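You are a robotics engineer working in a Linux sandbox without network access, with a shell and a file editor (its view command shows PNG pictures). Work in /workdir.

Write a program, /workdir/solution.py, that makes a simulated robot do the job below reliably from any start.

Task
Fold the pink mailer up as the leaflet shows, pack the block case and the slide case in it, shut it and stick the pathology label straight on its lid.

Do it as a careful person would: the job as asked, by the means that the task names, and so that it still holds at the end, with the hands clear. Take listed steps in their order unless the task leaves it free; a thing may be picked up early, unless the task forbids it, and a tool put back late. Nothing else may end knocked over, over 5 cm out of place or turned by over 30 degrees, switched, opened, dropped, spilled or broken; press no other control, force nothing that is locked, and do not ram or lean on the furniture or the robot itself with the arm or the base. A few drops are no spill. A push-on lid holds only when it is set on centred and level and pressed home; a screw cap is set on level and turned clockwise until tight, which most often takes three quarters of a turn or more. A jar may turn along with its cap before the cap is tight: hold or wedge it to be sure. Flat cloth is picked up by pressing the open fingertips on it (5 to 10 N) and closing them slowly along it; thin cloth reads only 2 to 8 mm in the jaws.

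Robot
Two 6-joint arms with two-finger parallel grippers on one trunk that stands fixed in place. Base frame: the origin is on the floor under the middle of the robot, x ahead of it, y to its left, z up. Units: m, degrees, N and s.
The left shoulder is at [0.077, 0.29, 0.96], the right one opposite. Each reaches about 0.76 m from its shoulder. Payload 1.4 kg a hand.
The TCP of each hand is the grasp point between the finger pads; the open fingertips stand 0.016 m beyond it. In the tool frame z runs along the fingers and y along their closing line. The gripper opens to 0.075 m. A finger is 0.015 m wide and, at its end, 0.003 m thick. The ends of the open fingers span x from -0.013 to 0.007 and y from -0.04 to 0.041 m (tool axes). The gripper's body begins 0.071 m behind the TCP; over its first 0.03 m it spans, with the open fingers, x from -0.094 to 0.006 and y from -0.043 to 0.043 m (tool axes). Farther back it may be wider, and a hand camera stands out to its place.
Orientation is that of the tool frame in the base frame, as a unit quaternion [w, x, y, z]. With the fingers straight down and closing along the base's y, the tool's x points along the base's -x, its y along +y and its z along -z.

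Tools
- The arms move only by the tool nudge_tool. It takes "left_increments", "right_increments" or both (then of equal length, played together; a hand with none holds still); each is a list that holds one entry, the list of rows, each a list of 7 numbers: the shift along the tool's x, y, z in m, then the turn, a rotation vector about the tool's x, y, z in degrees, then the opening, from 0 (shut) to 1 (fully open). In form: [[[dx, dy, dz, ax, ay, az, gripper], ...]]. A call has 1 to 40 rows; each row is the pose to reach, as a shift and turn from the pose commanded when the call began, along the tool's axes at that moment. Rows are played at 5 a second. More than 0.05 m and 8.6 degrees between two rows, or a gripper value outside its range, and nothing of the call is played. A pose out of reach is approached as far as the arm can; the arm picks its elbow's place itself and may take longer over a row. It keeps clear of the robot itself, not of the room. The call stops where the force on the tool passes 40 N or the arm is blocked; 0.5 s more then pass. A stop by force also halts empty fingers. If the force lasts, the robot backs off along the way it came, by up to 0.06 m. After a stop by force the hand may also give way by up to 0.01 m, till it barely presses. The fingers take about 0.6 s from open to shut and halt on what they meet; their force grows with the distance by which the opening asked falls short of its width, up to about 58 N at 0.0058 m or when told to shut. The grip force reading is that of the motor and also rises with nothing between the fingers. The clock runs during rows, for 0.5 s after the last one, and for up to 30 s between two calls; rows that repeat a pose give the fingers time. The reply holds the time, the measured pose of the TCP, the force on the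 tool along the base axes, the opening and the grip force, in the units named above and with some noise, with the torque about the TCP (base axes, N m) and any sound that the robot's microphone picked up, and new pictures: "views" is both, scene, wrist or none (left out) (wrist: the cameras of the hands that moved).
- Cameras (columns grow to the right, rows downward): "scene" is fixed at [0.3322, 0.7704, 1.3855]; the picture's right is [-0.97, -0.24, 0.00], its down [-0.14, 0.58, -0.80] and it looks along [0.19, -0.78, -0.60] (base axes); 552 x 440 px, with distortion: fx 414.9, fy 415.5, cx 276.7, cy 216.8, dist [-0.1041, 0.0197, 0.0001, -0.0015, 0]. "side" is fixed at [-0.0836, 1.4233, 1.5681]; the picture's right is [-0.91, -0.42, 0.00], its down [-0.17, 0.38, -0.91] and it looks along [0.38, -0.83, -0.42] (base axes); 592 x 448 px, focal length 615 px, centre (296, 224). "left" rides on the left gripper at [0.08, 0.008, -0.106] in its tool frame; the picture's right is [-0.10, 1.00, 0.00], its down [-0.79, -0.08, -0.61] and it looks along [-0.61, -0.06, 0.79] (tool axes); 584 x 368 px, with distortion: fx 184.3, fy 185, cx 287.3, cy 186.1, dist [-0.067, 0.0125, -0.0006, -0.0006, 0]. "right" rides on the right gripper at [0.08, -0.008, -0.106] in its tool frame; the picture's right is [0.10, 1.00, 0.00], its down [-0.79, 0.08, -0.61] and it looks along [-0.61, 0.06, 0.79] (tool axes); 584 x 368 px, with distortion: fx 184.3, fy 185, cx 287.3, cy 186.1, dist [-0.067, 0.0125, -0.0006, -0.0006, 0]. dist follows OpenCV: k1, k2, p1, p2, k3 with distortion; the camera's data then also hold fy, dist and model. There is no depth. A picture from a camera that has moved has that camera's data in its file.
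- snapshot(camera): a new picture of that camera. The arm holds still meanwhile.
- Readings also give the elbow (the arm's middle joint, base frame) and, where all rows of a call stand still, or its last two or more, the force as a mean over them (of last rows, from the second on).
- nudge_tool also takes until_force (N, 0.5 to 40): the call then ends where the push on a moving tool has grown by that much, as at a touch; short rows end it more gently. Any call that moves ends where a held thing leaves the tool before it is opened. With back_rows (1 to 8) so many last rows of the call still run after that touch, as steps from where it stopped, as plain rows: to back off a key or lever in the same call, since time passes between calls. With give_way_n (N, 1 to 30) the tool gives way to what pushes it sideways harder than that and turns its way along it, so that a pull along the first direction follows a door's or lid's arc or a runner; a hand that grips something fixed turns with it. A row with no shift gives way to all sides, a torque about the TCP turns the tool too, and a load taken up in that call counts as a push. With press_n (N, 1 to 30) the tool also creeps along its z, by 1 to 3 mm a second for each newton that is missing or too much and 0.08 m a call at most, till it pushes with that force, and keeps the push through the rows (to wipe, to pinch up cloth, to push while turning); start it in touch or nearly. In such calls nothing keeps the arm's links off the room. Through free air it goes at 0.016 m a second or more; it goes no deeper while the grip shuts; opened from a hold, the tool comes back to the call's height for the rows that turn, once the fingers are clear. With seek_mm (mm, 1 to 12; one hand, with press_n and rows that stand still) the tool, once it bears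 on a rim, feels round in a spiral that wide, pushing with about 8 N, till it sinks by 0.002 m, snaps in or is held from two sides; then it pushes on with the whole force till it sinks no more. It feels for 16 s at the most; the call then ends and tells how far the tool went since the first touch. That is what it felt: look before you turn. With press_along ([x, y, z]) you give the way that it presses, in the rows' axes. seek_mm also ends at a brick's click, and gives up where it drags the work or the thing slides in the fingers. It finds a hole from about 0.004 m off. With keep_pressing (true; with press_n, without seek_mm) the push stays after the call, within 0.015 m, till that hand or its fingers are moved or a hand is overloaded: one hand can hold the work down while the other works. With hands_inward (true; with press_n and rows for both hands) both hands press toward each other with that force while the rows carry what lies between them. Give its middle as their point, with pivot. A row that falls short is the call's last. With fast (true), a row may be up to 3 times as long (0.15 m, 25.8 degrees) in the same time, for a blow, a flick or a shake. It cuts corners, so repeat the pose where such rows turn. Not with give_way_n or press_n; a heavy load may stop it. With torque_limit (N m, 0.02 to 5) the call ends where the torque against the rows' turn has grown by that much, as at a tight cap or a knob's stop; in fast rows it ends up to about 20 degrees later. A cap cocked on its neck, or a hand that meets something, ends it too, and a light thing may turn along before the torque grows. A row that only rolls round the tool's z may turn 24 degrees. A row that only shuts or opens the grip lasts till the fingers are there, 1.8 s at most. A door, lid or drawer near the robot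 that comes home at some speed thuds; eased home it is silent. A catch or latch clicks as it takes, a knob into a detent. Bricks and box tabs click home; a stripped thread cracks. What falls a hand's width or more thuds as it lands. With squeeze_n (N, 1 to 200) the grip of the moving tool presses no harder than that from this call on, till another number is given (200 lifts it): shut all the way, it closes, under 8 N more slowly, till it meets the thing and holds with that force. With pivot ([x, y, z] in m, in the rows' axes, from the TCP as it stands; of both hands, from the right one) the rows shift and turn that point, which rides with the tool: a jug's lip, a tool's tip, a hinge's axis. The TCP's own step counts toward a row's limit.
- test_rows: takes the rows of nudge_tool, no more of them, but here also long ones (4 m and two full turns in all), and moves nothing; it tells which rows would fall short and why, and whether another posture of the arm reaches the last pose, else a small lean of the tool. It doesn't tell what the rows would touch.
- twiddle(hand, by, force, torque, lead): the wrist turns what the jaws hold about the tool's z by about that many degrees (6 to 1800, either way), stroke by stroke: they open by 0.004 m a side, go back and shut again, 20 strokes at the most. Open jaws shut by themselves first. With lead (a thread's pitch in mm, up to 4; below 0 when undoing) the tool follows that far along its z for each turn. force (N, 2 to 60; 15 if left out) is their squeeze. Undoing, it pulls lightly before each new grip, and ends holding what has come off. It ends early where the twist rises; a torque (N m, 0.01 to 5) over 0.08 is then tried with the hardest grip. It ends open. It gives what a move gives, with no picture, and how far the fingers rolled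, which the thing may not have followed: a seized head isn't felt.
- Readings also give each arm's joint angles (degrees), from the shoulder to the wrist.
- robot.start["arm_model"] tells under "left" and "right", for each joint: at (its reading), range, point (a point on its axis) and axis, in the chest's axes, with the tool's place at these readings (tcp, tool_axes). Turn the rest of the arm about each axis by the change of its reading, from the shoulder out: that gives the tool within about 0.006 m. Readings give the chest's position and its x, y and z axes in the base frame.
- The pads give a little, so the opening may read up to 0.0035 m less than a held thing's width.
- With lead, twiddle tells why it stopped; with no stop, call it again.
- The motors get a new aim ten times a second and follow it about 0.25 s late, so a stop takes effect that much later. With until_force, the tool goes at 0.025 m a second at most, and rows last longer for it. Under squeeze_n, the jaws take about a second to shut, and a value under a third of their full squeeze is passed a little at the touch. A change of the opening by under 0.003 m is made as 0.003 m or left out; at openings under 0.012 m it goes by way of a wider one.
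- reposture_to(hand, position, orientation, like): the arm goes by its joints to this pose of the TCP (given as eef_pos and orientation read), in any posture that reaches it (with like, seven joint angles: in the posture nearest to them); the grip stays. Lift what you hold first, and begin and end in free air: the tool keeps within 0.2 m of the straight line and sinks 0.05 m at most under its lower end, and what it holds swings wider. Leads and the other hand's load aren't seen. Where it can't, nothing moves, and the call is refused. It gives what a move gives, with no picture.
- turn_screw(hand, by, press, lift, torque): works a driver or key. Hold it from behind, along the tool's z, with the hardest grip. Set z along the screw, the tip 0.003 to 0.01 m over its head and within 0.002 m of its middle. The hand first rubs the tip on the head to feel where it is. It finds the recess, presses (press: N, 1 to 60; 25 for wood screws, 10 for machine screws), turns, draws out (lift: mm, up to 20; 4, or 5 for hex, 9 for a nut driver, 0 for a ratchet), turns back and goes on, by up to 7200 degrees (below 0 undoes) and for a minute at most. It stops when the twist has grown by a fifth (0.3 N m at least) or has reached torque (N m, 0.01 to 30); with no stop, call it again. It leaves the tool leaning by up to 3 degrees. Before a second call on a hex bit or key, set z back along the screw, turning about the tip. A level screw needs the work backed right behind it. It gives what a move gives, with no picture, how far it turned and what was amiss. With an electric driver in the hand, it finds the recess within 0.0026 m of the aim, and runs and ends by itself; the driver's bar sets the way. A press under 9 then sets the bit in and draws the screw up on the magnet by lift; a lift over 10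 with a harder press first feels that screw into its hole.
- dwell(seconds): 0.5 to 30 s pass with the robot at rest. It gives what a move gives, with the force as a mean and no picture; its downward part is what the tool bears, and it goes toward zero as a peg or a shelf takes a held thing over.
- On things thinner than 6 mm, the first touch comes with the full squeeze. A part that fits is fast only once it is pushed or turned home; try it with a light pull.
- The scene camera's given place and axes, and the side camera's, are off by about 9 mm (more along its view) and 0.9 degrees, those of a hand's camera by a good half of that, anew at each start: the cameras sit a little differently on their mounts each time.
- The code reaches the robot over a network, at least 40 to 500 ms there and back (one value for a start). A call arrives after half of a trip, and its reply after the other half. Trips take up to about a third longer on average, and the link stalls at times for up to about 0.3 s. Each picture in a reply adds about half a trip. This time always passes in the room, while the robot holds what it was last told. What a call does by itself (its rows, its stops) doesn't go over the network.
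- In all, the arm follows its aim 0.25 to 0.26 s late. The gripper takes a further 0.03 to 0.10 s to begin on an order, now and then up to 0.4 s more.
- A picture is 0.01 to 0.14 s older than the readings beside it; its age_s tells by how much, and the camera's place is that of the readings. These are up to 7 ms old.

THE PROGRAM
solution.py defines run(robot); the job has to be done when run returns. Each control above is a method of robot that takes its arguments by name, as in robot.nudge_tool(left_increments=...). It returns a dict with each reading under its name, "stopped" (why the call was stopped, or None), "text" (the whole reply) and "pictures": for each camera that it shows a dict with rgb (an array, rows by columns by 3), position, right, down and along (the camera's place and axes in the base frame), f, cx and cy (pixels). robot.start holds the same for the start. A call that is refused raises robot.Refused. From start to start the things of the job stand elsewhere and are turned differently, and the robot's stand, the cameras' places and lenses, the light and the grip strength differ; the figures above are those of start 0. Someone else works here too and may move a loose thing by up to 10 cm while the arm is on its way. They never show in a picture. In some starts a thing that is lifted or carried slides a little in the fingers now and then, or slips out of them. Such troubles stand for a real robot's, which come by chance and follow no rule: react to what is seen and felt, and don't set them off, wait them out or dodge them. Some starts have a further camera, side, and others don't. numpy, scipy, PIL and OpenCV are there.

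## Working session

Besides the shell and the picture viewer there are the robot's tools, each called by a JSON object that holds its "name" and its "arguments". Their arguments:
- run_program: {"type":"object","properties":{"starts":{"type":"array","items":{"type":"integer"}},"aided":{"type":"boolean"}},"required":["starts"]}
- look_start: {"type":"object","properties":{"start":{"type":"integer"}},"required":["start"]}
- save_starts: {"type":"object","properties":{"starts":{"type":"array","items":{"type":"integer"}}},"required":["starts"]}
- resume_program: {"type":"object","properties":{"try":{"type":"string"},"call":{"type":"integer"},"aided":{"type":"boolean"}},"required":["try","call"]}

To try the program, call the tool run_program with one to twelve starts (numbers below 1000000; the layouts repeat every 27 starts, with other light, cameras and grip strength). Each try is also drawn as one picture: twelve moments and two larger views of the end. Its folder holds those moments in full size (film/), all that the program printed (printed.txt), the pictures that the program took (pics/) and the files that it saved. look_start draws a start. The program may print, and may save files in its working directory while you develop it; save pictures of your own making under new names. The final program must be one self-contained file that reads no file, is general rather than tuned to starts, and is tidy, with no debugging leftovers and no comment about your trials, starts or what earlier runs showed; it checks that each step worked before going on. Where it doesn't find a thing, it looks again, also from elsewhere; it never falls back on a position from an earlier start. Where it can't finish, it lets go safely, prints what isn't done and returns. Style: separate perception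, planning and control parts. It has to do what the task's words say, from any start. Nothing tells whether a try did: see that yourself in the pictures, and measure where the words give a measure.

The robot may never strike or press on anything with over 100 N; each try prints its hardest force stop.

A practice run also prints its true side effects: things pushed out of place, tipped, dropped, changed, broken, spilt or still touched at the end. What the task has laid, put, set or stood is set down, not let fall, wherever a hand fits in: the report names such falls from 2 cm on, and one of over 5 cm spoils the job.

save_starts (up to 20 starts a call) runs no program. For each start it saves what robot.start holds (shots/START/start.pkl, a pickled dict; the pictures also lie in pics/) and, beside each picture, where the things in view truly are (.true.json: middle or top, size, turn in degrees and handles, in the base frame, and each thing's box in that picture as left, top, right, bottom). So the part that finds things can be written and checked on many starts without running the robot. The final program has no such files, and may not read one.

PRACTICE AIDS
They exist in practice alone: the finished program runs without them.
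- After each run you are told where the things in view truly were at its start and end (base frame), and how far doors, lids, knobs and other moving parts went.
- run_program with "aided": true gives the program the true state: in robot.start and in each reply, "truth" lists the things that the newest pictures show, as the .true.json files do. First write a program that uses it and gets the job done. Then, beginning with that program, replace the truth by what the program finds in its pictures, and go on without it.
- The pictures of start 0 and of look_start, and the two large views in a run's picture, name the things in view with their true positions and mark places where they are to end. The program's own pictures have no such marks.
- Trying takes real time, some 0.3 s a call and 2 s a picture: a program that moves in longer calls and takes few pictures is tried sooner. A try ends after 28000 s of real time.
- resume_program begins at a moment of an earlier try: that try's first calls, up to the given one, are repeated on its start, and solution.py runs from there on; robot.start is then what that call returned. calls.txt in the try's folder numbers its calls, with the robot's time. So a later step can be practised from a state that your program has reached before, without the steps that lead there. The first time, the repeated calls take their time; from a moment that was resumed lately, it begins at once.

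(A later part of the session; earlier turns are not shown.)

```bash
cd /workdir && cat src/d_see.py
```

```text
# ----------------------------------------------------------------------------------------------
# Perception
# ----------------------------------------------------------------------------------------------

CANVAS = np.array([640, 400])
CONTRAST = np.array([[1 / 3, 1.5, 0], [1 / 3, -1.5, -1], [1 / 3, 0, 1]], np.float32)
TABLE_COLOUR = np.array([172, 186, 176])
OFFSET_SPREAD = np.array([0.6, 0.6, 0.8, 2.5, 2.5, 2.5])
MOUNT_SPREAD = np.array([4, 4, 4, 0.35, 0.35, 0.35])
JOINT_SLACK = np.array([0.08, 0.1, 0.1, 0.15, 0.15, 0.15])
CELL = 2.0
GRID = np.dstack(np.meshgrid(np.arange(150, 880, CELL), np.arange(-520, 660, CELL), indexing='ij'))

# A flat piece of a thing: its pose, its shape and which of its edge points can be told in a picture.
Face = namedtuple('Face', 'frame sheet shown')
# Points of a thing's edges (by face, and in that face's frame) and where a picture shows them.
Edges = namedtuple('Edges', 'faces points pixels normals weights')


def ramp(values, low, high):
    return np.clip((values - low) / (high - low), 0, 1)


def tints(rgb):
    """Brightness, and how much redder and bluer than green."""
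    red, green, blue = np.moveaxis(rgb, -1, 0)
    return rgb.mean(-1), (red - green) / (red + green + 10), (blue - green) / (blue + green + 10)


def pink(rgb):
    _, red, blue = tints(rgb)
    return ramp(red, 0.05, 0.1) * ramp(blue, -0.2, -0.1)


def yellow(rgb):
    _, red, blue = tints(rgb)
    return ramp(red, -0.04, 0.02) * ramp(blue, -0.15, -0.35)


def green(rgb):
    _, red, blue = tints(rgb)
    return ramp(red, -0.12, -0.3) * ramp(blue, -0.05, -0.15)


def white(rgb):
    brightness, red, blue = tints(rgb)
    return ramp(brightness, 90, 130) * ramp(red, 0.1, 0.06) * ramp(red, -0.025, -0.01) * ramp(blue, -0.2, -0.1)


def table_top(rgb):
    brightness, red, blue = tints(rgb)
    return (brightness > 80) & (-0.08 < red) & (red + blue < -0.032) & (-0.08 < blue) & (blue < 0) & (red < -0.012)


COLOURS = {'block case': yellow, 'slide case': green, 'label': white}


class Sheet:
    """A polygon with points along its edges and all over it."""

    def __init__(self, outline, thickness=0.0):
        self.thickness, self.low = thickness, outline.min(0)
        self.mask = np.zeros(np.ceil(2 * np.ptp(outline, axis=0)[::-1]).astype(int), np.uint8)
        cv2.fillPoly(self.mask, [np.round(2 * (outline - self.low)).astype(np.int32)], 1)
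        points, normals = [], []
        for start, end in zip(outline, np.roll(outline, -1, 0)):
            count = int(np.linalg.norm(end - start) / 4)
            points += list(np.linspace(start, end, count + 1)[1:-1])
            normals += [unit((end - start)[::-1] * (1, -1))] * max(count - 1, 0)
        self.points, self.normals = np.array(points), np.array(normals)
        self.normals[outline_distance(outline, self.points + 0.2 * self.normals) < 0] *= -1
        spots = self.low + np.ptp(outline, axis=0) * np.random.default_rng(0).random((self.mask.size // 400, 2))
        self.spots = spots[self.covers(spots)]

    def covers(self, spots):
        cells = np.floor(2 * (spots - self.low))
        within = (cells >= 0).all(1) & (cells < self.mask.shape[::-1]).all(1)
        within[within] = self.mask[tuple(cells[within].astype(int).T[::-1])]
        return within


def rectangle(length, width):
    return Sheet(np.array([(-1, -1), (1, -1), (1, 1), (-1, 1)]) * (length, width) / 2)


SHEETS = {name: Sheet(panel.outline, CARD) for name, panel in PANELS.items()}
CREASE_POINTS = {name: {crease: SHEETS[PANELS[crease].parent if crease == name else crease].covers(
    sheet.points + sheet.normals) for crease in CREASES if name in (crease, PANELS[crease].parent)}
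    for name, sheet in SHEETS.items()}



def mailer_faces(mailer, skip=()):
    """A crease shows only where it is folded, and less exactly than a cut edge."""
    faces = []
    for name, frame in mailer.frames().items():
        shown = np.full(len(SHEETS[name].points), float(name not in skip))
        for crease, points in CREASE_POINTS[name].items():
            shown[points] *= 0.4 * (abs(mailer.angles[crease]) > 35)
        faces.append(Face(frame, SHEETS[name], shown))
    return faces


def block_faces(length, width, height):
    parts = [(pose(position=height * Z), rectangle(length, width))]
    for sign in (-1, 1) if height else ():
        parts += [(pose(turn(X, 90), (0, sign * width / 2, height / 2)), rectangle(length, height)),
                  (pose(turn(Y, 90), (sign * length / 2, 0, height / 2)), rectangle(height, width))]
    return [Face(frame, sheet, np.ones(len(sheet.points))) for frame, sheet in parts]


THING_FACES = {name: block_faces(*size) for name, size in SIZES.items()}


def thing_faces(name, place):
    return [face._replace(frame=place @ face.frame) for face in THING_FACES[name]]


def first_hits(faces, eye, rays):
    """After how many of its lengths each ray meets a face."""
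    nearest = np.full(len(rays), np.inf)
    for frame, sheet, _ in faces:
        start, directions = (eye - frame[:3, 3]) @ frame[:3, :3], rays @ frame[:3, :3]
        along = (sheet.thickness / 2 - start[2]) / (directions[:, 2] + 1e-12)
        met = (along > 0) & (along < nearest) & sheet.covers(start[:2] + along[:, None] * directions[:, :2])
        nearest[met] = along[met]
    return nearest


def camera_pose(data):
    return pose(Rotation.from_matrix(np.column_stack([data['right'], data['down'], data['along']])).as_matrix(),
                np.multiply(data['position'], 1000))


class Camera:
    """A hand's camera: its lens, its colour cast and its place on the hand."""

    def __init__(self, arm, reply):
        data = reply['pictures'][arm.hand]
        self.arm, self.focal = arm, data['f']
        self.given = inverse(read_tool(reply, arm.hand)) @ camera_pose(data)
        self.error = np.zeros(6)
        lens = np.array([[data['f'], 0, data['cx'] - 0.5], [0, data.get('fy', data['f']), data['cy'] - 0.5], [0, 0, 1]])
        plain = np.array([[self.focal, 0, CANVAS[0] / 2], [0, self.focal, CANVAS[1] / 2], [0, 0, 1]])
        self.maps = cv2.initUndistortRectifyMap(lens, np.array(data.get('dist', np.zeros(5)), float), None, plain,
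                                                tuple(map(int, CANVAS)), cv2.CV_32FC1)
        self.outside = self.straighten(np.ones(data['rgb'].shape[:2])) < 0.99
        self.gains = None

    def balanced(self, rgb, eye):
        """A picture freed of the cast that the table shows in the camera's first picture."""
        if self.gains is None:
            pixels = self.project(eye, np.array(list(product(range(300, 700, 8), range(-350, 400, 8), [TABLE]))))
            colours = rgb[tuple(pixels[((pixels >= 0) & (pixels < CANVAS)).all(1)].astype(int).T[::-1])]
            colours = colours[colours.mean(1) > 0.75 * np.percentile(colours.mean(1), 90)]
            red = tints(colours)[1]
            self.gains = np.float32(TABLE_COLOUR / np.median(colours[red < np.percentile(red, 10) + 0.05], 0))
        return rgb * self.gains

    def straighten(self, image):
        return cv2.remap(np.asarray(image, np.float32), *self.maps, cv2.INTER_LINEAR)

    def project(self, eye, points):
        """Pixels of points, for a pose of the camera. Points behind it land far outside the picture."""
        local = (points - eye[:3, 3]) @ eye[:3, :3]
        return np.where(local[..., 2:] > 10, self.focal * local[..., :2] / np.maximum(local[..., 2:], 10) + CANVAS / 2, -999)


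class Picture:
    """A picture without distortion or colour cast, and the arm's posture in which it was taken."""

    def __init__(self, camera, data, arms):
        arm = camera.arm
        self.camera, self.hand = camera, arm.hand
        self.joints = solve(arm.hand, camera_pose(data) @ inverse(camera.given))
        self.slack = JOINT_SLACK + 0.3 * abs(yielding(arm.hand, self.joints, arm.force))
        self.jitter = np.zeros(6)
        self.rgb = camera.balanced(cv2.GaussianBlur(camera.straighten(data['rgb']), (0, 0), 0.6), self.eye())
        self.soft = cv2.GaussianBlur(self.rgb, (0, 0), 1.2)
        points = np.vstack([apply(each.tool, hand_cloud(each.width)) for each in arms.values()])
        depths = (points - self.eye()[:3, 3]) @ self.eye()[:3, 2]
        hands = np.zeros(CANVAS[::-1], np.uint8)
        for pixel, depth in zip(camera.project(self.eye(), points).astype(int), depths):
            if depth > 30:
                cv2.circle(hands, tuple(map(int, pixel)), int(camera.focal * 16 / depth), 1, -1)
        brightness, red, blue = tints(self.soft)
        hands &= (brightness < 110) & (abs(red) < 0.085) & (abs(blue) < 0.06)
        hands = cv2.morphologyEx(hands, cv2.MORPH_OPEN, np.ones((3, 3)))
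        self.blocked = cv2.dilate(hands | camera.outside, np.ones((7, 7)), borderValue=1).astype(np.float32)

    def eye(self, jitter=None, offsets=None, error=None):
        """The camera's true pose, as far as it is known."""
        camera = self.camera
        joints = self.joints + (self.jitter if jitter is None else jitter)
        joints = joints + (camera.arm.offsets if offsets is None else offsets)
        return forward(self.hand, joints) @ camera.given @ from_twist(camera.error if error is None else error)

    def sample(self, image, pixels, border=0):
        flat = np.reshape(pixels, (len(pixels), -1, 2)).astype(np.float32)
        values = cv2.remap(image, flat, None, cv2.INTER_LINEAR, borderValue=border)
        return values.reshape(*pixels.shape[:-1], *image.shape[2:])

    def plan_view(self, colour, z):
        """Which cells of the grid have a colour, if all that is seen lay at one height."""
        pixels = self.camera.project(self.eye(), np.dstack([GRID, np.full(GRID.shape[:2], z)]))
        return np.uint8(self.sample(np.float32(colour(self.soft) * (1 - self.blocked)), pixels) > 0.5)

    def expected_edges(self, faces):
        """The edge points of a thing that nothing hides, and which of them lie on its outline."""
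        eye, parts = self.eye(), []
        for index, (frame, sheet, shown) in enumerate(faces):
            local = apply(inverse(frame), eye[:3, 3])
            points = np.c_[sheet.points, np.full(len(shown), sheet.thickness * (local[2] > 0))]
            facing = ramp(abs(unit(local - points)[:, 2]), 0.08, 0.25)
            outward = np.c_[sheet.normals, np.zeros(len(shown))] @ frame[:3, :3].T
            parts.append((np.full(len(shown), index), points, apply(frame, points), outward,
                          np.cross(frame[:3, 2], outward), shown * facing))
        indices, points, places, outward, along, weights = map(np.concatenate, zip(*parts))
        pixels = self.camera.project(eye, places)
        along = self.camera.project(eye, places + along) - pixels
        normals = unit(along[:, ::-1] * (1, -1))
        normals *= np.sign(((self.camera.project(eye, places + outward) - pixels) * normals).sum(1))[:, None]
        weights = weights * np.minimum(np.linalg.norm(along, axis=1), 1)
        rays = places - outward - eye[:3, 3]
        seen = (weights > 0) & (self.sample(self.blocked, pixels, 1) < 0.5)
        seen[seen] = (1 - first_hits(faces, eye[:3, 3], rays[seen])) * np.linalg.norm(rays[seen], axis=1) < 2.5
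        outermost = np.isinf(self.depths(faces, (pixels + 5 * normals)[seen]))
        return Edges(indices[seen], points[seen], pixels[seen], normals[seen], weights[seen]), outermost

    def depths(self, faces, pixels):
        """How far ahead of the camera a thing is at some pixels."""
        eye = self.eye()
        rays = np.c_[(pixels - CANVAS / 2) / self.camera.focal, np.ones(len(pixels))]
        return first_hits(faces, eye[:3, 3], rays @ eye[:3, :3].T)

    def find_edges(self, faces, colour, radius):
        """Move each expected edge point to the best step nearby that has the thing's colour on its inner side.

        Returns the edges and how well each is borne out."""
        edges, outermost = self.expected_edges(faces)
        if not len(edges.faces):
            return edges, edges.weights
        offsets = np.arange(-radius - 2.5, radius + 2.6, 0.5)
        lines = edges.pixels[:, None] + offsets[:, None] * edges.normals[:, None]
        along = edges.normals[:, None, ::-1] * (1.5, -1.5)
        profiles = sum(self.sample(self.rgb, lines + side * along) for side in (-1, 0, 1)) / 3
        steps = np.linalg.norm((profiles[:, 6:-2] - profiles[:, 2:-6]) @ CONTRAST, axis=2)
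        before, step, after = steps[:, :-2], steps[:, 1:-1], steps[:, 2:]
        coloured, offsets = colour(profiles), offsets[5:-5]
        support = (ramp(step / (profiles[:, 1:-9].mean(2) + 20), 0.025, 0.12) * (step >= before) * (step > after)
                   * coloured[:, 1:-9] * (1 - 0.9 * outermost[:, None] * coloured[:, 10:])
                   * (1 - self.sample(self.blocked, lines, 1)[:, 5:-5]))
        merit = support * np.exp(-0.7 * (offsets / radius) ** 2) * step ** 0.15
        best = np.arange(len(merit)), merit.argmax(1)
        shift = offsets[best[1]] + np.clip(((after - before) / (8 * step - 4 * (before + after) + 1e-6))[best], -0.3, 0.3)
        return edges._replace(pixels=edges.pixels + shift[:, None] * edges.normals), support[best]

    def misses(self, edges, faces, eye):
        """By how many pixels a thing's edges miss those found."""
        frames = np.array([face.frame for face in faces])[edges.faces]
        places = np.einsum('nij,nj->ni', frames[:, :3, :3], edges.points) + frames[:, :3, 3]
        return ((self.camera.project(eye, places) - edges.pixels) * edges.normals).sum(1)

    def agreement(self, faces, colour):
        """A score of how well a thing's edges and outline fit the picture."""
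        edges, support = self.find_edges(faces, colour, 1.5)
        pixels = 5 * np.argwhere(self.blocked[::5, ::5] < 0.5)[:, ::-1]
        columns, rows = pixels[np.isfinite(self.depths(faces, pixels))].T
        return edges.weights @ (support - 0.45) + 0.5 * (colour(self.soft[rows, columns]) - 0.5).sum()


def descend(misses, weights, values, spread, scale, steps=2):
    """Robust least squares, with each value held toward zero by its spread."""
    for _ in range(steps):
        errors = misses(values)
        slopes = np.array([misses(values + 0.01 * row) - errors for row in np.eye(len(values))]).T / 0.01
        change = np.zeros(len(values))
        for _ in range(4):
            trust = weights / (1 + ((errors + slopes @ change) / scale) ** 2)
            information = slopes.T @ (slopes * trust[:, None]) + np.diag(spread ** -2.0)
            change = -np.linalg.solve(information, slopes.T @ (trust * errors) + values / spread ** 2)
        values = values + change
    return values


Fit = namedtuple('Fit', 'values support edges')


def fit(pictures, make, spread, colour, radii, slack=0.0):
    """Fit a thing's edges to pictures. make gives its faces for some values near zero."""
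    count = len(spread)
    spread = np.r_[spread, np.ravel([picture.slack + slack for picture in pictures])]
    values = np.r_[np.zeros(count), np.ravel([picture.jitter for picture in pictures])]

    def misses(values):
        faces, jitters = make(values[:count]), values[count:].reshape(-1, 6)
        return np.concatenate([picture.misses(each, faces, picture.eye(jitter))
                               for picture, each, jitter in zip(pictures, edges, jitters)])

    for radius in radii:
        faces = make(values[:count])
        edges, supports = zip(*(picture.find_edges(faces, colour, radius) for picture in pictures))
        expected = sum(each.weights.sum() for each in edges)
        edges = [each._replace(weights=each.weights * support) for each, support in zip(edges, supports)]
        weights = np.concatenate([each.weights for each in edges])
        values = descend(misses, weights, values, spread, 0.3 + radius / 5, 1)
        for picture, jitter in zip(pictures, values[count:].reshape(-1, 6)):
            picture.jitter = jitter
    return Fit(values[:count], weights @ (abs(misses(values)) < 1.2) / (expected + 10), edges)


def moved(place, values):
    """A pose shifted by the first three values, then turned about the vertical by the fourth."""
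    return pose(turn(Z, values[3]) @ place[:3, :3], place[:3, 3] + values[:3])


def find_mailer(pictures, mailer, reach, swing):
    """Search roughly for the mailer, within a distance and a turn of where it was."""
    points = np.vstack([apply(frame, np.pad(sheet.spots, ((0, 0), (0, 1))))
                        for frame, sheet, _ in mailer_faces(Mailer(pose(), mailer.angles))])
    points = points[np.linspace(0, len(points) - 1, 400).astype(int)]
    images = [(2 * cv2.GaussianBlur(pink(picture.soft), (0, 0), 1.5) - 1) * (1 - picture.blocked) for picture in pictures]
    place = mailer.place
    for step, turn_step in ((reach / 14, swing / 15 + 2), (reach / 60, swing / 60 + 0.5)):
        shifts = np.arange(-reach, reach + step / 2, step)
        places = np.float32(place[:3, 3] + list(product(shifts, shifts, [0])))
        yaws = yaw_of(place) + np.arange(-swing, swing + turn_step / 2, turn_step)
        scores = np.array([sum(picture.sample(image, picture.camera.project(
            np.float32(picture.eye()), places[:, None] + np.float32(points @ turn(Z, yaw).T))).sum(1)
            for picture, image in zip(pictures, images)) for yaw in yaws])
        row, column = np.unravel_index(scores.argmax(), scores.shape)
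        place, reach, swing = pose(turn(Z, yaws[row]), places[column]), 2 * step, turn_step
    return Mailer(place, mailer.angles)


def fit_mailer(pictures, mailer, spreads, radii, skip=(), slack=0.0):
    """Fit the mailer's place, and the creases for which a spread is given."""
    def changed(values):
        angles = {name: mailer.angles[name] + value for name, value in zip(spreads, values[4:])}
        return Mailer(moved(mailer.place, values * (np.arange(len(values)) != 2)), {**mailer.angles, **angles})

    result = fit(pictures, lambda values: mailer_faces(changed(values), skip),
                 [15, 15, 1, 5, *spreads.values()], pink, radii, slack)
    return changed(result.values), result


def track_mailer(pictures, mailer, unsure):
    """The mailer as the pictures show it, or None. The unsure creases may be folded anyhow."""
    loose = set(unsure)
    for name in CREASES:
        if PANELS[name].parent in loose:
            loose.add(name)
    spreads = {name: 6 if name in loose else 3 if abs(angle) > 8 else 1 for name, angle in mailer.angles.items()}
    for searched in (False, True):
        seen = find_mailer(pictures, mailer, 130, 45) if searched else mailer
        seen, _ = fit_mailer(pictures, seen, {}, (14, 10, 7, 5, 3, 2), loose)
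        for name in unsure:
            angles = np.arange(-12, 132, 4.0)
            scores = [sum(picture.agreement(mailer_faces(seen.folded({name: angle})), pink) for picture in pictures)
                      - abs(angle - mailer.angles[name]) / 20 for angle in angles]
            seen = seen.folded({name: angles[np.argmax(scores)]})
        seen, result = fit_mailer(pictures, seen, spreads, (5, 4, 3, 2, 2))
        if result.support > 0.45:
            return seen
        for picture in pictures:
            picture.jitter = np.zeros(6)
    return None


def fit_thing(pictures, name, place, tilt=0.1):
    """A case's or the label's pose near a rough one, or None."""
    def changed(values):
        return moved(place, values) @ from_twist(np.r_[0, 0, 0, values[4:], 0])

    result = fit(pictures, lambda values: thing_faces(name, changed(values)),
                 (12, 12, 3, 8, tilt, tilt), COLOURS[name], (9, 7, 5, 3, 2, 2))
    return changed(result.values) if result.support > 0.45 else None


def find_thing(pictures, name, z):
    """A case's or the label's pose, wherever it stands at about some height, or None."""
    length, width, height = SIZES[name]
    patches = []
    for picture in pictures:
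        mask = cv2.morphologyEx(picture.plan_view(COLOURS[name], z + height / 2), cv2.MORPH_CLOSE, np.ones((3, 3)))
        for contour in cv2.findContours(mask, cv2.RETR_EXTERNAL, cv2.CHAIN_APPROX_SIMPLE)[0]:
            corners = GRID[0, 0] + CELL * cv2.boxPoints(cv2.minAreaRect(contour))[:, ::-1]
            for along, across in permutations(np.diff(corners[:3], axis=0)):
                misfit = abs(np.linalg.norm(along) - length) + abs(np.linalg.norm(across) - width)
                yaw = wrap(np.degrees(np.arctan2(along[1], along[0])) + 90, 180) - 90
                patches.append((misfit, flat_pose(*corners.mean(0), yaw, z), picture))
    for misfit, place, picture in sorted(patches, key=lambda patch: patch[0])[:4]:
        place = fit_thing([picture], name, place) if misfit < 20 + 1.5 * height else None
        if place is not None:
            return place
    return None


class Table:
    """The table's near edge and the free room on its top."""

    def __init__(self, pictures):
        bare, card, other = (np.max([picture.plan_view(colour, TABLE) for picture in pictures], 0)
                             for colour in (table_top, pink, lambda rgb: ~table_top(rgb)))
        first = cv2.morphologyEx(bare & (1 - other), cv2.MORPH_OPEN, np.ones((7, 7))).argmax(0)
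        columns = np.arange(len(first))
        edge = GRID[first, columns][(first > 0) & (card[first - 5, columns] == 0)][::4]
        self.slant, self.near = siegelslopes(*edge.T)
        free = cv2.morphologyEx(bare | card | (self.inside(GRID) < 12), cv2.MORPH_CLOSE, np.ones((7, 7)))
        free[GRID[..., 0] < 170] = 0
        self.distances = CELL * (distance_transform_edt(free) - distance_transform_edt(1 - free))

    def inside(self, points):
        return points[..., 0] - self.near - self.slant * points[..., 1]

    def clearance(self, points):
        cells = np.clip(((points[..., :2] - GRID[0, 0]) / CELL).astype(int), 0, np.subtract(GRID.shape[:2], 1))
        return self.distances[cells[..., 0], cells[..., 1]]


class Eyes(dict):
    """Both cameras, and what is learnt about the arms from their pictures."""

    def __init__(self, arms):
        super().__init__({hand: Camera(arms[hand], arms.robot.start) for hand in HANDS})
        self.arms = arms
        self.series, self.touches = [], []

    def take(self, *hands):
        return [Picture(self[hand], self.arms.robot.snapshot(camera=hand)['pictures'][hand], self.arms) for hand in hands]

    def note_touch(self, hand):
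        """The shut fingers now press lightly on the flat blank."""
        self.touches.append((hand, self.arms[hand].joints))

    def calibrate(self, pictures, blank):
        """Learn the joints' offsets and the cameras' seats from one more series of pictures of the
        resting blank. Returns the blank, or None if the pictures contradict each other."""
        sightings, places = [], []
        for picture in pictures:
            seen, result = fit_mailer([picture], find_mailer([picture], blank, 56, 12), {},
                                      (24, 18, 14, 10, 7, 4, 3, 2), slack=OFFSET_SPREAD)
            picture.jitter = np.zeros(6)
            if result.support > 0.55:
                sightings.append((picture, result.edges[0]))
                places.append(seen.place)
        if {picture.hand for picture, _ in sightings} != set(HANDS):
            return None
        series = self.series + [(places[0], sightings)]
        shots = [(index, *shot) for index, (_, sightings) in enumerate(series) for shot in sightings]
        spread = np.r_[np.tile(np.r_[OFFSET_SPREAD, MOUNT_SPREAD], 2), 2, np.tile((100, 100, 30), len(series)),
                       np.ravel([picture.slack for _, picture, _ in shots])]
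        tips = hand_cloud(0.0)[hand_cloud(0.0)[:, 2] == TIP[2]]

        def unpack(values):
            arms, rise, blanks, jitters = np.split(values, (24, 25, 25 + 3 * len(series)))
            return (dict(zip(HANDS, arms.reshape(2, 2, 6))), jitters.reshape(-1, 6), [
                flat_pose(*place[:2, 3] + shift[:2], yaw_of(place) + shift[2], TABLE + rise[0])
                for (place, _), shift in zip(series, blanks.reshape(-1, 3))])

        def misses(values):
            arms, jitters, blanks = unpack(values)
            heights = [apply(forward(hand, joints + arms[hand][0]), tips)[:, 2].min() for hand, joints in self.touches]
            return np.concatenate([0.3 * (np.array(heights) + 1 - CARD - blanks[0][2, 3])] + [
                picture.misses(edges, [Face(blanks[index], None, None)] * len(PANELS), picture.eye(jitter, *arms[picture.hand]))
                for (index, picture, edges), jitter in zip(shots, jitters)])

        values = np.zeros(len(spread))
        weights = np.concatenate([np.full(len(self.touches), 15), *(edges.weights for _, _, edges in shots)])
        for scale in (50, 3, 0.7):
            values = descend(misses, weights, values, spread, scale)
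        arms, jitters, blanks = unpack(values)
        if abs(jitters / JOINT_SLACK).max() > 6:
            return None
        self.series = series
        for hand, camera in self.items():
            camera.arm.correct(arms[hand][0])
            camera.error = arms[hand][1]
        for (_, picture, _), jitter in zip(shots, jitters):
            picture.jitter = jitter
        return Mailer(blanks[-1])
```

```bash
cd /workdir && cat src/e_plan.py
```

```text
# ----------------------------------------------------------------------------------------------
# Planning
# ----------------------------------------------------------------------------------------------

UPRIGHT = np.array([[0, -1, 0], [-1, 0, 0], [0, 0, -1.0]])
PARK = {hand: pose(DOWN, (310, -340 * SIDES[hand], 930)) for hand in HANDS}
FLAT_HELD = ('floor', 'left outer', 'right outer')
SHANK = np.tile(FINGER_CLOUD[:, 2] < 2, 2)
LIFT_TILT = 12
LIFT_GAP = 42.0
CREASE_MOMENT = 1.45
NO_LOAD = np.zeros((0, 3))
SQUARE = -90
WISHED = np.array([405, 45])
PRESS_SPOTS = [('lid', 0, 165), ('tuck', 0, 242), ('back', 0, 83), ('front', 0, -80), ('floor', 0, 0)] + [
    (f'{side} {name}', sign * x, y) for side, sign in SIDES.items()
    for name, x, y in (('inner', 184, 0), ('outer', 115, 0), ('front ear', 102, -80), ('back ear', 102, 80), ('wing', 95, 170))]

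# A moment of some work: the hand's place, the mailer's shape and the panels that are touched.
Scene = namedtuple('Scene', 'way mailer touched')


def aim(back=0.0, right=0.0, spin=0.0):
    """A tool rotation in the mailer's frame: fingers down and closing along x, then spun about
    the vertical, then pointed toward the lid and toward the right by so many degrees."""
    return turn(Y, -right) @ turn(X, back) @ turn(Z, spin) @ UPRIGHT


def facing(hand, back, inward, spin):
    """The same in the base frame, mirrored for the left hand."""
    return turn(Z, SQUARE) @ aim(back, -SIDES[hand] * inward, SIDES[hand] * spin)


def reaching(rotation, point, with_point=TIP):
    """The tool's pose that brings a point of the tool to a point in space."""
    return pose(rotation, point - rotation @ with_point)


def backed_off(tool, distance):
    return shifted(tool, -distance * tool[:3, 2])


def viewpoint(rotation, target, distance):
    """The tool's pose from which its camera has a point, so far off, well clear of the fingers."""
    return reaching(rotation, target, np.array([80 - distance * sin(14), 0, distance * cos(14) - 106]))


def finger_point(rotation, facing, gap, depth=0.0):
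    """The point of the tool, so far up the fingers, that meets a flap first when moved a given way.

    With open jaws it lies on the trailing finger's pad, with shut jaws on the leading side."""
    z = TIP[2] - depth
    back, thickness = np.interp(z, FINGER_Z, FINGER_BACK), np.interp(z, FINGER_Z, FINGER_THICKNESS)
    along, across = facing @ rotation[:, :2]
    y = -np.sign(across) * gap / 2 if gap else np.clip(20 * across, -thickness, thickness)
    return np.array([np.clip(TIP[0] + 40 * along, back, 7), y, z])


def block_cloud(size):
    """Points all over a block that stands on the origin."""
    steps = [np.linspace(-half, half, int(half / 4) + 2) for half in np.divide(size, 2)]
    return np.array(list(product(*steps))) + (0, 0, size[2] / 2)


def crease_moment(name):
    """The moment in N mm that it takes to fold a crease."""
    _, _, (x, y, _), outline = PANELS[name]
    return CREASE_MOMENT * np.ptp(outline @ (y, -x))


def rest_angle(angle):
    """Where a crease comes to rest after a short fold to an angle."""
    return 0.55 * (angle - 11)


def footprint(mailer):
    """Points along the edges of the card that lies low, in the mailer's frame."""
    points = np.vstack([apply(frame, np.pad(sheet.points[::4], ((0, 0), (0, 1))))
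                        for frame, sheet, _ in mailer_faces(Mailer(pose(), mailer.angles))])
    return points[points[:, 2] < 60]


def placed(points, places):
    """Where points lie on the table for each (x, y, yaw)."""
    places = np.asarray(places, float)[..., None]
    spots = (points[:, 0] + 1j * points[:, 1]) * np.exp(1j * np.radians(places[..., 2, :]))
    return np.stack([spots.real + places[..., 0, :], spots.imag + places[..., 1, :]], -1)


def place_of(mailer):
    return np.r_[mailer.place[:2, 3], yaw_of(mailer.place)]


def working_room(table, mailer, places):
    """For each place, the room that is left for the mailer and for the fingers that lift its flaps."""
    landings = [(0, -130 if mailer.angles['front'] < 25 else -60, 0)]
    landings += [(232 * sign, -35, 0) for side, sign in SIDES.items() if mailer.angles[f'{side} outer'] < 45]
    clear = table.clearance(placed(np.vstack([footprint(mailer), landings]), places)).min(-1) - 5
    return np.minimum(clear, table.inside(placed(np.array(landings), places)).min(-1))


def working_place(table, mailer):
    """The place nearest to the arms' middle that has room to work, or else the roomiest."""
    places = np.array(list(product(WISHED[0] + np.arange(0, 160, 5), WISHED[1] + np.arange(0, 240, 5), [SQUARE])))
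    lack = np.maximum(8 - working_room(table, mailer, places), 0)
    return places[np.argmin(np.linalg.norm(places[:, :2] - WISHED, axis=1) + 20 * lack)]


def next_stop(table, mailer, target):
    """The first stop on a way that slides and turns the blank to a target, clear of other things."""
    start, points, balance = place_of(mailer), footprint(mailer), np.array([[0, 45.0]])
    clear = min(12, table.clearance(placed(points, start)).min())
    inside = min(60, table.inside(placed(balance, start)).min())
    short = wrap(target[2] - start[2])
    ways = [np.array([start, (*target[:2], start[2] + short)])]
    for swing, x, y, shares in product((short, short - np.copysign(360, short)), range(340, 560, 20), range(-20, 360, 20),
                                       ((0, 1), (0.5, 0.5))):
        ways.append(np.array([start, *((x, y, start[2] + share * swing) for share in shares), (*target[:2], start[2] + swing)]))

    def lengths(way):
        return np.linalg.norm(np.diff(way, axis=0) * (1, 1, 2.5), axis=1)

    def cost(way):
        places = np.vstack([np.linspace(a, b, int(length / 20) + 2) for a, b, length in zip(way, way[1:], lengths(way))])
        lack = max(clear - table.clearance(placed(points, places)).min(), inside - table.inside(placed(balance, places)).min(), 0)
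        return lengths(way).sum() + 50 * (lengths(way) > 12).sum() + 60 * lack

    way = min(ways, key=cost)
    return next((stop for stop, length in zip(way[1:], lengths(way)) if length > 12), way[-1])


class Swing:
    """The way of a finger that folds a flap about its crease from behind."""

    def __init__(self, mailer, name, spot, rotation, gap=0.0, anchor=None, sway=0.0):
        parent, hinge, outward, _ = PANELS[name]
        frame = mailer.frames()[parent]
        self.mailer, self.name, self.gap, self.sway = mailer, name, gap, sway
        self.rotation = mailer.place[:3, :3] @ rotation
        self.outward, self.up = frame[:3, :3] @ outward, frame[:3, 2]
        self.length = (np.r_[spot, 0] - hinge) @ outward
        self.foot = apply(frame, (*spot, 0)) - self.length * self.outward
        self.moment = crease_moment(name)
        line = outward if anchor is None else np.r_[np.subtract(spot, anchor), 0]
        self.skew = frame[:3, :3] @ (line / (line @ outward) - outward)

    def tool(self, out, up, depth=0.0, facing=None):
        point = finger_point(self.rotation, -self.outward if facing is None else facing, self.gap, depth)
        return reaching(self.rotation, self.foot + out * self.outward + up * self.up, point)

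    def tip(self, tool):
        """How far out from the crease, and how high, the fingertip stands."""
        offset = apply(tool, finger_point(self.rotation, -self.outward, self.gap)) - self.foot
        return offset @ self.outward, offset @ self.up

    def bearing(self, tool):
        out, up = self.tip(tool)
        return np.degrees(np.arctan2(up, out))

    def way(self, angle, radius=None, depth=0.0, inward=0.0, load=1.0, step=7.0):
        """The finger, so far up from its tip, behind the flap: folding it and pushing toward the crease."""
        radius = radius or self.length
        along = cos(angle) * self.outward + sin(angle) * self.up
        across = cos(angle) * self.up - sin(angle) * self.outward
        tool = self.tool(radius * cos(angle) + HALF_CARD * sin(angle),
                         HALF_CARD + radius * sin(angle) + (min(load, 1) * self.sway - HALF_CARD) * cos(angle),
                         depth, None if self.gap else across)
        return Way(tool, self.gap, load * self.moment / radius * across - inward * (along + self.skew), step)

    def rolling(self, angle, depth, **options):
        """Like way, but so that nothing slides: the flap's edge rests so far up the finger
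        until the flap has passed the finger's slope, and from there on the tip pushes."""
        slope = np.degrees(np.arctan2(-self.rotation[:, 2] @ self.up, -self.rotation[:, 2] @ self.outward))
        if angle < slope:
            return self.way(angle, depth=depth, inward=2 * (1 - angle / slope), **options)
        hinge = np.cross(self.outward, self.up)
        slant = self.rotation[:, 2] @ hinge
        way = self.way(angle, self.length - depth * np.sqrt(1 - slant ** 2), **options)
        return way._replace(tool=shifted(way.tool, depth * slant * hinge))

    def scene(self, way, angle):
        return Scene(way, self.mailer.folded({self.name: angle}), (self.name,))


class Stance:
    """A hand's pose, with what is needed to judge the room around it."""

    def __init__(self, hand, tool, gap=0.0, force=NO_FORCE, load=NO_LOAD):
        self.hand, self.tool, self.gap, self.force = hand, tool, gap, force
        self.joint_room = joint_room(hand, tool)
        if self.joint_room < -6:
            return
        joints = solve(hand, tool)
        self.command = forward(hand, joints + yielding(hand, joints, force)) if force.any() else tool
        self.joint_room = min(self.joint_room, joint_room(hand, self.command))
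        self.cloud = apply(tool, np.vstack([hand_cloud(gap), load]))
        self.centres = arm_spheres(hand, tool)[:13]

    def room_beside(self, other):
        if min(self.joint_room, other.joint_room) < -6:
            return -50.0
        room = arms_apart({self.hand: self.command, other.hand: other.command})
        room = max(room - 36, (room - 5) / 5)
        if apart(self.tool, other.tool)[0] > 450:
            return room
        for first, second in ((self, other), (other, self)):
            tree = cKDTree(first.cloud)
            room = min(room, (tree.query(second.centres)[0] - RADII[:13]).min())
        return min(room, tree.query(self.cloud, distance_upper_bound=60)[0].min() - 8, 50)


class Planner:
    """Judges poses and finds ways through free air."""

    def __init__(self, arms):
        self.arms = arms
        self.obstacles = {}

    def avoid(self, name, place):
        """Keep the hands off a case, or off the label and the feeder under it."""
        half_size = np.divide(SIZES[name], 2)
        self.obstacles[name] = shifted(place, half_size[2] * Z), half_size
        if name == 'label':
            self.obstacles['feeder'] = place @ pose(position=(0, 40, -37)), np.array([50, 55, 37])

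    def stance(self, hand):
        arm = self.arms[hand]
        return Stance(hand, arm.goal, arm.gap, arm.force)

    def rooms(self, stance, mailer, other, touching):
        if stance.joint_room < -6:
            return [stance.joint_room - 20]
        cloud, fingers = stance.cloud, 2 * len(FINGER_CLOUD)
        rooms = [3 * stance.joint_room, off_trunk(stance.hand, stance.command),
                 mailer.distance(stance.centres[-7:]) - 20, stance.room_beside(other or self.stance(OTHER[stance.hand]))]
        if touching is None:
            rooms += [cloud[:, 2].min() - mailer.place[2, 3], mailer.distance(cloud)]
        else:
            rooms += [cloud[fingers:, 2].min() - mailer.place[2, 3], mailer.distance(cloud[fingers:]),
                      2 * mailer.distance(cloud[:fingers][SHANK], touching) + 3]
        return rooms + [(abs(apply(inverse(place), cloud)) - half_size).max(1).min()
                        for place, half_size in self.obstacles.values()]

    def room(self, stance, mailer, other=None, touching=None):
        """The least room around a hand, in mm. The fingers may touch the panels named."""
        return min(self.rooms(stance, mailer, other, touching))

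    def choose(self, options, trial, enough=14):
        """The first option with room enough in all that trial yields for it, else the roomiest."""
        most, best = -np.inf, None
        for option in options:
            least = np.inf
            for room in trial(*option):
                least = min(least, room)
                if least <= most:
                    break
            else:
                most, best = least, option
            if most >= enough:
                break
        if most < 0:
            raise Failure('there is no room for the hands')
        return best

    def stroke(self, table, mailer, stop):
        """How far toward a stop both hands can drag the blank, and their poses row by row."""
        start, z = place_of(mailer), mailer.place[2, 3]
        spots = [np.array([x, y, CARD]) for name, x, y in PRESS_SPOTS if mailer.point(name, x, y)[2] < z + CARD]

        def moment(share, lean, *pair):
            place = flat_pose(*(start + share * (stop - start)), z)
            return place, {hand: reaching(facing(hand, 20, lean, 0), apply(place, spot))
                           for hand, spot in zip(HANDS, pair)}

        def worth(share, lean, *pair):
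            tips = placed(np.array(pair), np.linspace(start, start + share * (stop - start), 5))
            if table.inside(tips).min() < 18 or (tips[:, 0, 1] - tips[:, 1, 1]).min() < 90:
                return 0
            stretch = np.linalg.norm(tips - [shoulder(hand)[:2] for hand in HANDS], axis=2).max()
            return 400 + 200 * share + min(np.linalg.norm(pair[0] - pair[1]), 300) - 0.5 * stretch - lean

        def trial(share, *option):
            for part in (0, share, share / 2):
                place, tools = moment(part, *option)
                left, right = (Stance(hand, shifted(tool, 5 * Z)) for hand, tool in tools.items())
                yield min(self.room(one, Mailer(place, mailer.angles), other, PANELS) for one, other in ((left, right), (right, left)))

        most = min(1, 65 / (abs(stop[2] - start[2]) + 1))
        options = [(share * most, lean, *pair) for share, lean, pair in product((1, 0.7, 0.4), (20, 38), permutations(spots, 2))]
        options = sorted((option for option in options if worth(*option)), key=lambda option: -worth(*option))
        share, *option = self.choose(options[:150], trial, enough=10)
        count = int(share * np.linalg.norm((stop - start) * (1, 1, 3)) / 9) + 3
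        return moment(share, *option)[0], [moment(part, *option)[1] for part in np.linspace(0, share, count)]

    def joint_line(self, hand, start, end):
        first, last = solve(hand, start), solve(hand, end)
        count = int(max(apart(start, end)[0] / 35, abs(last - first).max() / 6.5)) + 1
        return [forward(hand, first + (last - first) * (step + 1) / count) for step in range(count)]

    def route(self, hand, goal, gap, mailer, load=NO_LOAD):
        """Ways from where the hand is to a goal, around whatever stands between."""
        arm = self.arms[hand]
        if joint_room(hand, goal) < -6:
            raise Failure(f'a place is out of the {hand} arm\'s reach')
        wide = max(gap, arm.gap, arm.width)

        def raised(tool, rise):
            for back in (0, 30, 60, 100):
                above = shifted(tool, rise * Z + back * unit((shoulder(hand) - tool[:3, 3]) * (1, 1, 0)))
                if joint_room(hand, above) > 0:
                    return [above]
            return []

        detours = [[]] + [raised(arm.goal, first) + middle + raised(goal, second)
                          for middle in ([], [PARK[hand]])
                          for first, second in ((40, 40), (0, 90), (90, 0), (90, 90), (160, 160))]
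        detours += [[backed_off(arm.goal, 60), *detour] for detour in detours[:5]
                    if joint_room(hand, backed_off(arm.goal, 60)) > 0]
        other = self.stance(OTHER[hand])

        def room_at(tool):
            return self.room(Stance(hand, tool, wide, load=load), mailer, other)

        enough = min(14, room_at(arm.goal) - 1, room_at(goal) - 1)
        best = (-np.inf, None)
        for detour in detours:
            stops = [arm.goal, *detour, goal]
            tools = [tool for a, b in zip(stops, stops[1:]) for tool in self.joint_line(hand, a, b)]
            room = min(map(room_at, tools))
            if room > best[0]:
                best = (room, tools)
            if room >= enough:
                break
        if best[0] < min(enough, 2):
            raise Failure(f'no free way for the {hand} hand')
        return [Way(tool, gap, NO_FORCE, rows=1) for tool in best[1]]
```

```bash
cd /workdir && cat src/f_skills.py
```

```text
# ----------------------------------------------------------------------------------------------
# Skills
# ----------------------------------------------------------------------------------------------

# Ways to hold a camera, each as (back, inward, spin), and for the survey with the fingertips' place.
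SURVEY_VIEWS = (((0, 0, 0), (300, -130, 990)), ((15, 35, -55), (420, -70, 930)), ((10, 10, 90), (480, -250, 950)))
STUDY_VIEWS = (((0, 30, 0), (-30, -60, 70)), ((0, 10, 90), (0, -90, 70)), ((45, 10, 30), (-40, -40, 90)),
               ((15, 15, -60), (30, -110, 80)), ((10, 40, 60), (-30, -120, 100)))
LOW_VIEWS = ((15, 25, 20), (25, 35, 45), (5, 15, 0), (15, 45, 0), (30, 10, -20), (35, 45, 20))
SIDE_VIEWS = ((40, 35, 0), (30, 50, 30), (45, 15, 0), (55, 45, 0))
TOP_VIEWS = ((5, 10, 90), (12, 20, 70), (15, 0, 0), (20, 30, 45))


class Skills:
    """What the hands and cameras can do, and what is known of the things."""

    def __init__(self, robot):
        self.arms = Arms(robot)
        self.eyes = Eyes(self.arms)
        self.planner = Planner(self.arms)
        self.mailer = Mailer(flat_pose(450, 100, SQUARE, TABLE))
        self.table = None
        self.things = {}

    def turned(self, rotation):
        return self.mailer.place[:3, :3] @ rotation

    def travel(self, hand, goal, gap, then=(), load=NO_LOAD):
        self.arms.move(**{hand: self.planner.route(hand, goal, gap, self.mailer, load) + [*then]})

    def park(self, hand):
        self.travel(hand, PARK[hand], self.arms[hand].gap)

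    def make_way(self, hand, tool):
        """Park the other hand if it is idle and in the way of a pose."""
        other = self.planner.stance(OTHER[hand])
        if not other.force.any() and min(Stance(hand, shifted(tool, rise * Z)).room_beside(other) for rise in (0, 40)) < 20:
            self.park(OTHER[hand])

    def let_up(self, hand):
        self.arms.move(hold=0, **{hand: [Way(force=NO_FORCE, rows=2), Way(shifted(self.arms[hand].goal, 25 * Z))]})

    def let_go(self, hand, gap, away=None):
        """Ease off, open the jaws and leave, along the fingers unless told otherwise."""
        goal = self.arms[hand].goal
        self.arms.move(hold=0, **{hand: [Way(force=NO_FORCE, rows=2), Way(gap=gap, rows=1), Way(rows=1),
                                         Way(backed_off(goal, 45) if away is None else shifted(goal, away), step=14)]})

    def rise(self, hand, ways, height=30):
        """Play some ways and leave upward."""
        last = [self.arms[hand].goal, *(way.tool for way in ways if way.tool is not None)][-1]
        self.arms.move(hold=0, **{hand: [*ways, Way(shifted(last, height * Z), force=NO_FORCE)]})

    def withdraw(self):
        """Let go of whatever is touched and bring both hands to rest."""
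        for hand, arm in self.arms.items():
            if self.planner.room(self.planner.stance(hand), self.mailer) < 15:
                with suppress(Failure):
                    self.let_go(hand, max(arm.gap, 20))
        for hand in (*HANDS, HANDS[0]):
            with suppress(Failure):
                self.park(hand)

    def visit(self, hand, tools):
        """Bring a hand to each of some poses that it can get to."""
        for tool in tools:
            with suppress(Failure):
                if joint_room(hand, tool) > 3:
                    self.make_way(hand, tool)
                    if self.planner.room(Stance(hand, tool, self.arms[hand].gap), self.mailer) > 8:
                        self.travel(hand, tool, self.arms[hand].gap)
                        yield

    def pictures_from(self, views, origin):
        pictures = []
        for hand, sign in SIDES.items():
            tools = [reaching(facing(hand, *view), origin + np.multiply(tip, (1, sign, 1))) for view, tip in views]
            for _ in self.visit(hand, tools):
                pictures += self.eyes.take(hand)
            self.park(hand)
        return pictures

    def survey(self):
        """Find the blank, the free room on the table and the other things."""
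        self.withdraw()
        for origin in ((0, 40, 0), (-30, 90, -30), (30, -20, 30)):
            pictures = self.pictures_from(SURVEY_VIEWS, np.array(origin))
            blank = self.eyes.calibrate(pictures, find_mailer(pictures, self.mailer, 280, 180))
            if blank:
                self.mailer, self.survey_pictures = blank, pictures
                return self.map_table()
        raise Failure('the mailer was not found')

    def map_table(self):
        self.table = Table(self.survey_pictures)
        for name in SIZES:
            self.note(name, find_thing(self.survey_pictures, name, self.mailer.place[2, 3] + HEIGHTS[name]))

    def study(self):
        """Look at the blank closely from many sides, to learn where the fingertips truly are."""
        pictures = self.pictures_from(STUDY_VIEWS, self.mailer.place[:3, 3])
        blank = self.eyes.calibrate(pictures, self.mailer)
        if not blank:
            raise Failure('the pictures of the blank disagree')
        self.mailer = blank
        self.map_table()

    def note(self, name, place):
        if place is not None:
            self.things[name] = place
            self.planner.avoid(name, place)

    def glance(self, hands=HANDS, unsure=()):
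        """See the mailer from where the hands are. Returns whether that worked."""
        seen = track_mailer(self.eyes.take(*hands), self.mailer, unsure)
        self.mailer = seen or self.mailer
        return seen is not None

    def look(self, hand, expected=()):
        """See where the mailer stands and whether some creases are folded as expected."""
        self.mailer = self.mailer.folded(dict(expected))
        middles = [self.mailer.point(name, *PANELS[name].outline.mean(0)) for name in ('floor', *expected)]
        views, distance = (SIDE_VIEWS, 310) if self.mailer.angles['back'] > 40 else (LOW_VIEWS, 240)
        tools = [viewpoint(facing(hand, *view), np.mean(middles, 0), distance) for view in views]
        if not any(self.glance(unsure=list(expected)) for _ in self.visit(hand, tools)):
            raise Failure('the mailer is not to be seen')

    def spot(self, name, hand='right'):
        """Look for a case or the label: from where the hand is, where it was, and then all about."""
        z = self.mailer.place[2, 3] + HEIGHTS[name]
        targets = [place[:3, 3] for key, place in self.things.items() if key == name]
        targets += [np.array([x, y, z]) for x, y in ((500, -200), (630, -230), (450, -50), (450, -340))]
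        tools = [viewpoint(facing(hand, *view), target, 250) for view in ((20, 0, 0), (10, 10, 90)) for target in targets]
        for _ in chain([None], self.visit(hand, tools)):
            place = find_thing(self.eyes.take(hand), name, z)
            if place is not None:
                self.note(name, place)
                return place
        raise Failure(f'the {name} was not found')

    def hover(self, name, above, gap, hand='right'):
        """Go to a pose that is given in a thing's frame, until it is seen to stay where it was."""
        place = self.things[name] if name in self.things else self.spot(name)
        for _ in range(3):
            self.travel(hand, place @ above(place), gap)
            before, place = place, self.spot(name)
            if apart(place @ above(place), self.arms[hand].tool)[0] < 14:
                return place
        raise Failure(f'the {name} does not stay in place')

    def fit_beside(self, hand, holders, touching, works):
        """An option of the other hand's work, and a stance for this hand, that leave each other room.

        works gives the scenes of that work for each of its options."""
        stances = {option: [Stance(OTHER[hand], *scene.way[:3]) for scene in scenes]
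                   for option, scenes in works.items()}

        def trial(option, holder):
            for worker, (_, mailer, touched) in zip(stances[option], works[option]):
                yield self.planner.room(worker, mailer, holder, touched)
                yield self.planner.room(holder, mailer, worker, touching)

        option, holder = self.planner.choose(product(works, holders), trial)
        self.make_way(hand, holder.tool)
        return option, holder

    def hold_down(self, hand, spots, force, works, backs=(0, 15, -15), touching=FLAT_HELD):
        """Press the mailer on the table with shut fingers. Returns an option of works that leaves room."""
        sign, arm = SIDES[hand], self.arms[hand]
        holders = [Stance(hand, reaching(self.turned(aim(back, -sign * inward, sign * spin)),
                                         apply(self.mailer.place, (*spot, CARD)[:3])), 0.0, -force * Z)
                   for spot, back, inward, spin in product(spots, backs, (30, 42, 18, 52), (0, 45, 90))]
        option, holder = self.fit_beside(hand, holders, touching, works)
        if arm.force.any():
            if max(apart(arm.goal, holder.tool)) < 8:
                self.arms.move(**{hand: [Way(force=holder.force, rows=2)]})
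                return option
            self.let_up(hand)
        self.travel(hand, shifted(holder.tool, 18 * Z), 0.0,
                    then=[Way(holder.tool, step=7), Way(force=holder.force, rows=3)])
        return option

    def hold_rim(self, hand, works):
        """Press the box on the table by a side wall's top, with the rubber edge of the inner finger."""
        sign, gap = SIDES[hand], 24.0
        holders = [Stance(hand, reaching(self.turned(aim(back, -sign * inward)), apply(self.mailer.place, (78.5 * sign, y, RIM)),
                                         (6, sign * gap / 2, 16)), gap, -26 * Z)
                   for y, back, inward in product((-25, -10), (10, 20), (30, 38, 24))]
        touching = [f'{hand} {part}' for part in ('outer', 'top', 'inner', 'front ear', 'back ear', 'wing')]
        option, holder = self.fit_beside(hand, holders, touching, works)
        self.travel(hand, backed_off(holder.tool, 25), gap, then=[Way(shifted(holder.tool, 5 * Z), step=7)])
        self.arms.settle(hand)
        self.arms.move(**{hand: [Way(shifted(holder.tool, -3 * Z), rows=3)]})
        self.arms.move(**{hand: [Way(holder.tool, force=holder.force, rows=5)]})
        return option

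    def hold_wall(self, hand, works):
        """Hold the box by its front wall. Returns an option of works that leaves room."""
        sign, arm = SIDES[hand], self.arms[hand]
        holders = [self.planner.stance(hand)] if arm.force.any() else [
            Stance(hand, self.pinch_way(self.mailer, 'front', (x * sign, -104), aim(0, -sign * inward, spin * sign)).tool,
                   0.0, -14 * Z) for x, inward, spin in product((42, 52), (30, 42, 18), (90, -90))]
        option, holder = self.fit_beside(hand, holders, ('front',), works)
        if not arm.force.any():
            self.travel(hand, shifted(holder.tool, 40 * Z), 26.0, then=[Way(holder.tool, step=10)])
            self.arms.settle(hand)
            self.arms.move(**{hand: [Way(gap=0.0, rows=1), Way(rows=1), Way(force=holder.force, rows=2)]})
        return option

    def catch(self, hand, swing, push, angle):
        """Take a flat flap's edge on a finger's pad, from the table, and bend the flap up."""
        arm, length, line = self.arms[hand], swing.length, swing.outward + swing.skew
        self.travel(hand, swing.tool(length + 6, 18), swing.gap, then=[
            Way(swing.tool(length + 6, 5), step=8), Way(swing.tool(length + 6, 0), force=-3 * Z, rows=3)])
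        table = swing.tip(arm.tool)[1]
        swing.foot = swing.foot + table * Z
        self.arms.move(**{hand: [Way(swing.tool(length, 0), force=-3 * Z - 2 * line, rows=3),
                                 Way(force=-3 * Z - push * line, rows=3)]})
        self.arms.move(**{hand: [swing.way(1, inward=push, load=0.3)._replace(rows=3),
                                 swing.way(6, inward=push)._replace(rows=3), swing.way(22, inward=push, step=4),
                                 swing.way((22 + angle) / 2, inward=push), swing.way(angle, inward=push)]})
        rest = rest_angle(angle)
        return [swing.way((angle + rest) / 2, inward=push / 2, load=0.5), swing.way(rest, load=0),
                Way(swing.tool(length + 6, length * sin(rest) + 2), step=9)]

    def take_deeper(self, swing, angle, depth):
        """Ways from beside a flap that has sprung back to behind it, so far up the finger."""
        rest = rest_angle(angle)
        behind = swing.rolling(rest, depth, load=0.3)
        return [Way(shifted(behind.tool, 9 * swing.outward), step=9), behind, swing.rolling(rest + 18, depth)]

    def pinch_way(self, mailer, name, spot, rotation, force=NO_FORCE, step=8):
        return Way(reaching(self.turned(rotation), mailer.point(name, *spot), PAD), 0.0, force, step)

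    def bend(self, hand, swing, depth, angle, end, stride=22):
        """Follow a fold's arc, pushing the harder the more the finger lags. Returns the angle reached."""
        arm, load = self.arms[hand], 1.0
        for _ in range(int((end - angle) / stride) + 3):
            target = min(angle + stride, end)
            self.arms.move(hold=0, **{hand: [swing.rolling(a, depth, load=load) for a in ((angle + target) / 2, target)]})
            lag = wrap(swing.bearing(arm.goal) - swing.bearing(arm.tool))
            angle, load = target - lag, np.clip(load + 0.02 * lag, 0.7, 2.6)
            if angle > end - 4:
                break
        return angle

    def push_over(self, hand, swings, hold, depth, angle, seconds):
        """Fold a raised flap so far beyond square that it springs back to about square."""
        start = self.mailer.angles[swings[0].name]
        swing = hold(works={swing: [swing.scene(swing.rolling(a, depth), a) for a in (angle, 100, start)]
                            for swing in swings})
        behind = shifted(swing.rolling(start, depth).tool, 12 * swing.outward)
        self.travel(hand, backed_off(behind, depth + 15), 0.0, then=[
            Way(behind, step=10), swing.rolling(start, depth, load=0.3), swing.rolling(start + 15, depth)])
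        self.bend(hand, swing, depth, start + 15, angle)
        self.arms.wait(seconds)
        back = [swing.rolling(a, depth, step=10, load=load) for a, load in ((135, 0.6), (105, 0.2), (76, 0))]
        self.arms.move(**{hand: back + [Way(backed_off(back[-1].tool, 35))]})

    def follow(self, hand, parts):
        """Play the parts of a path, and after each make up for the force that was misjudged."""
        arm, extra = self.arms[hand], NO_FORCE
        for ways in parts:
            self.arms.move(hold=0, **{hand: [way._replace(force=way.force + extra) for way in ways]})
            extra = np.clip(extra + 0.5 * TIP_STIFFNESS * (apply(arm.goal, TIP) - apply(arm.tool, TIP)), -4, 4)
```

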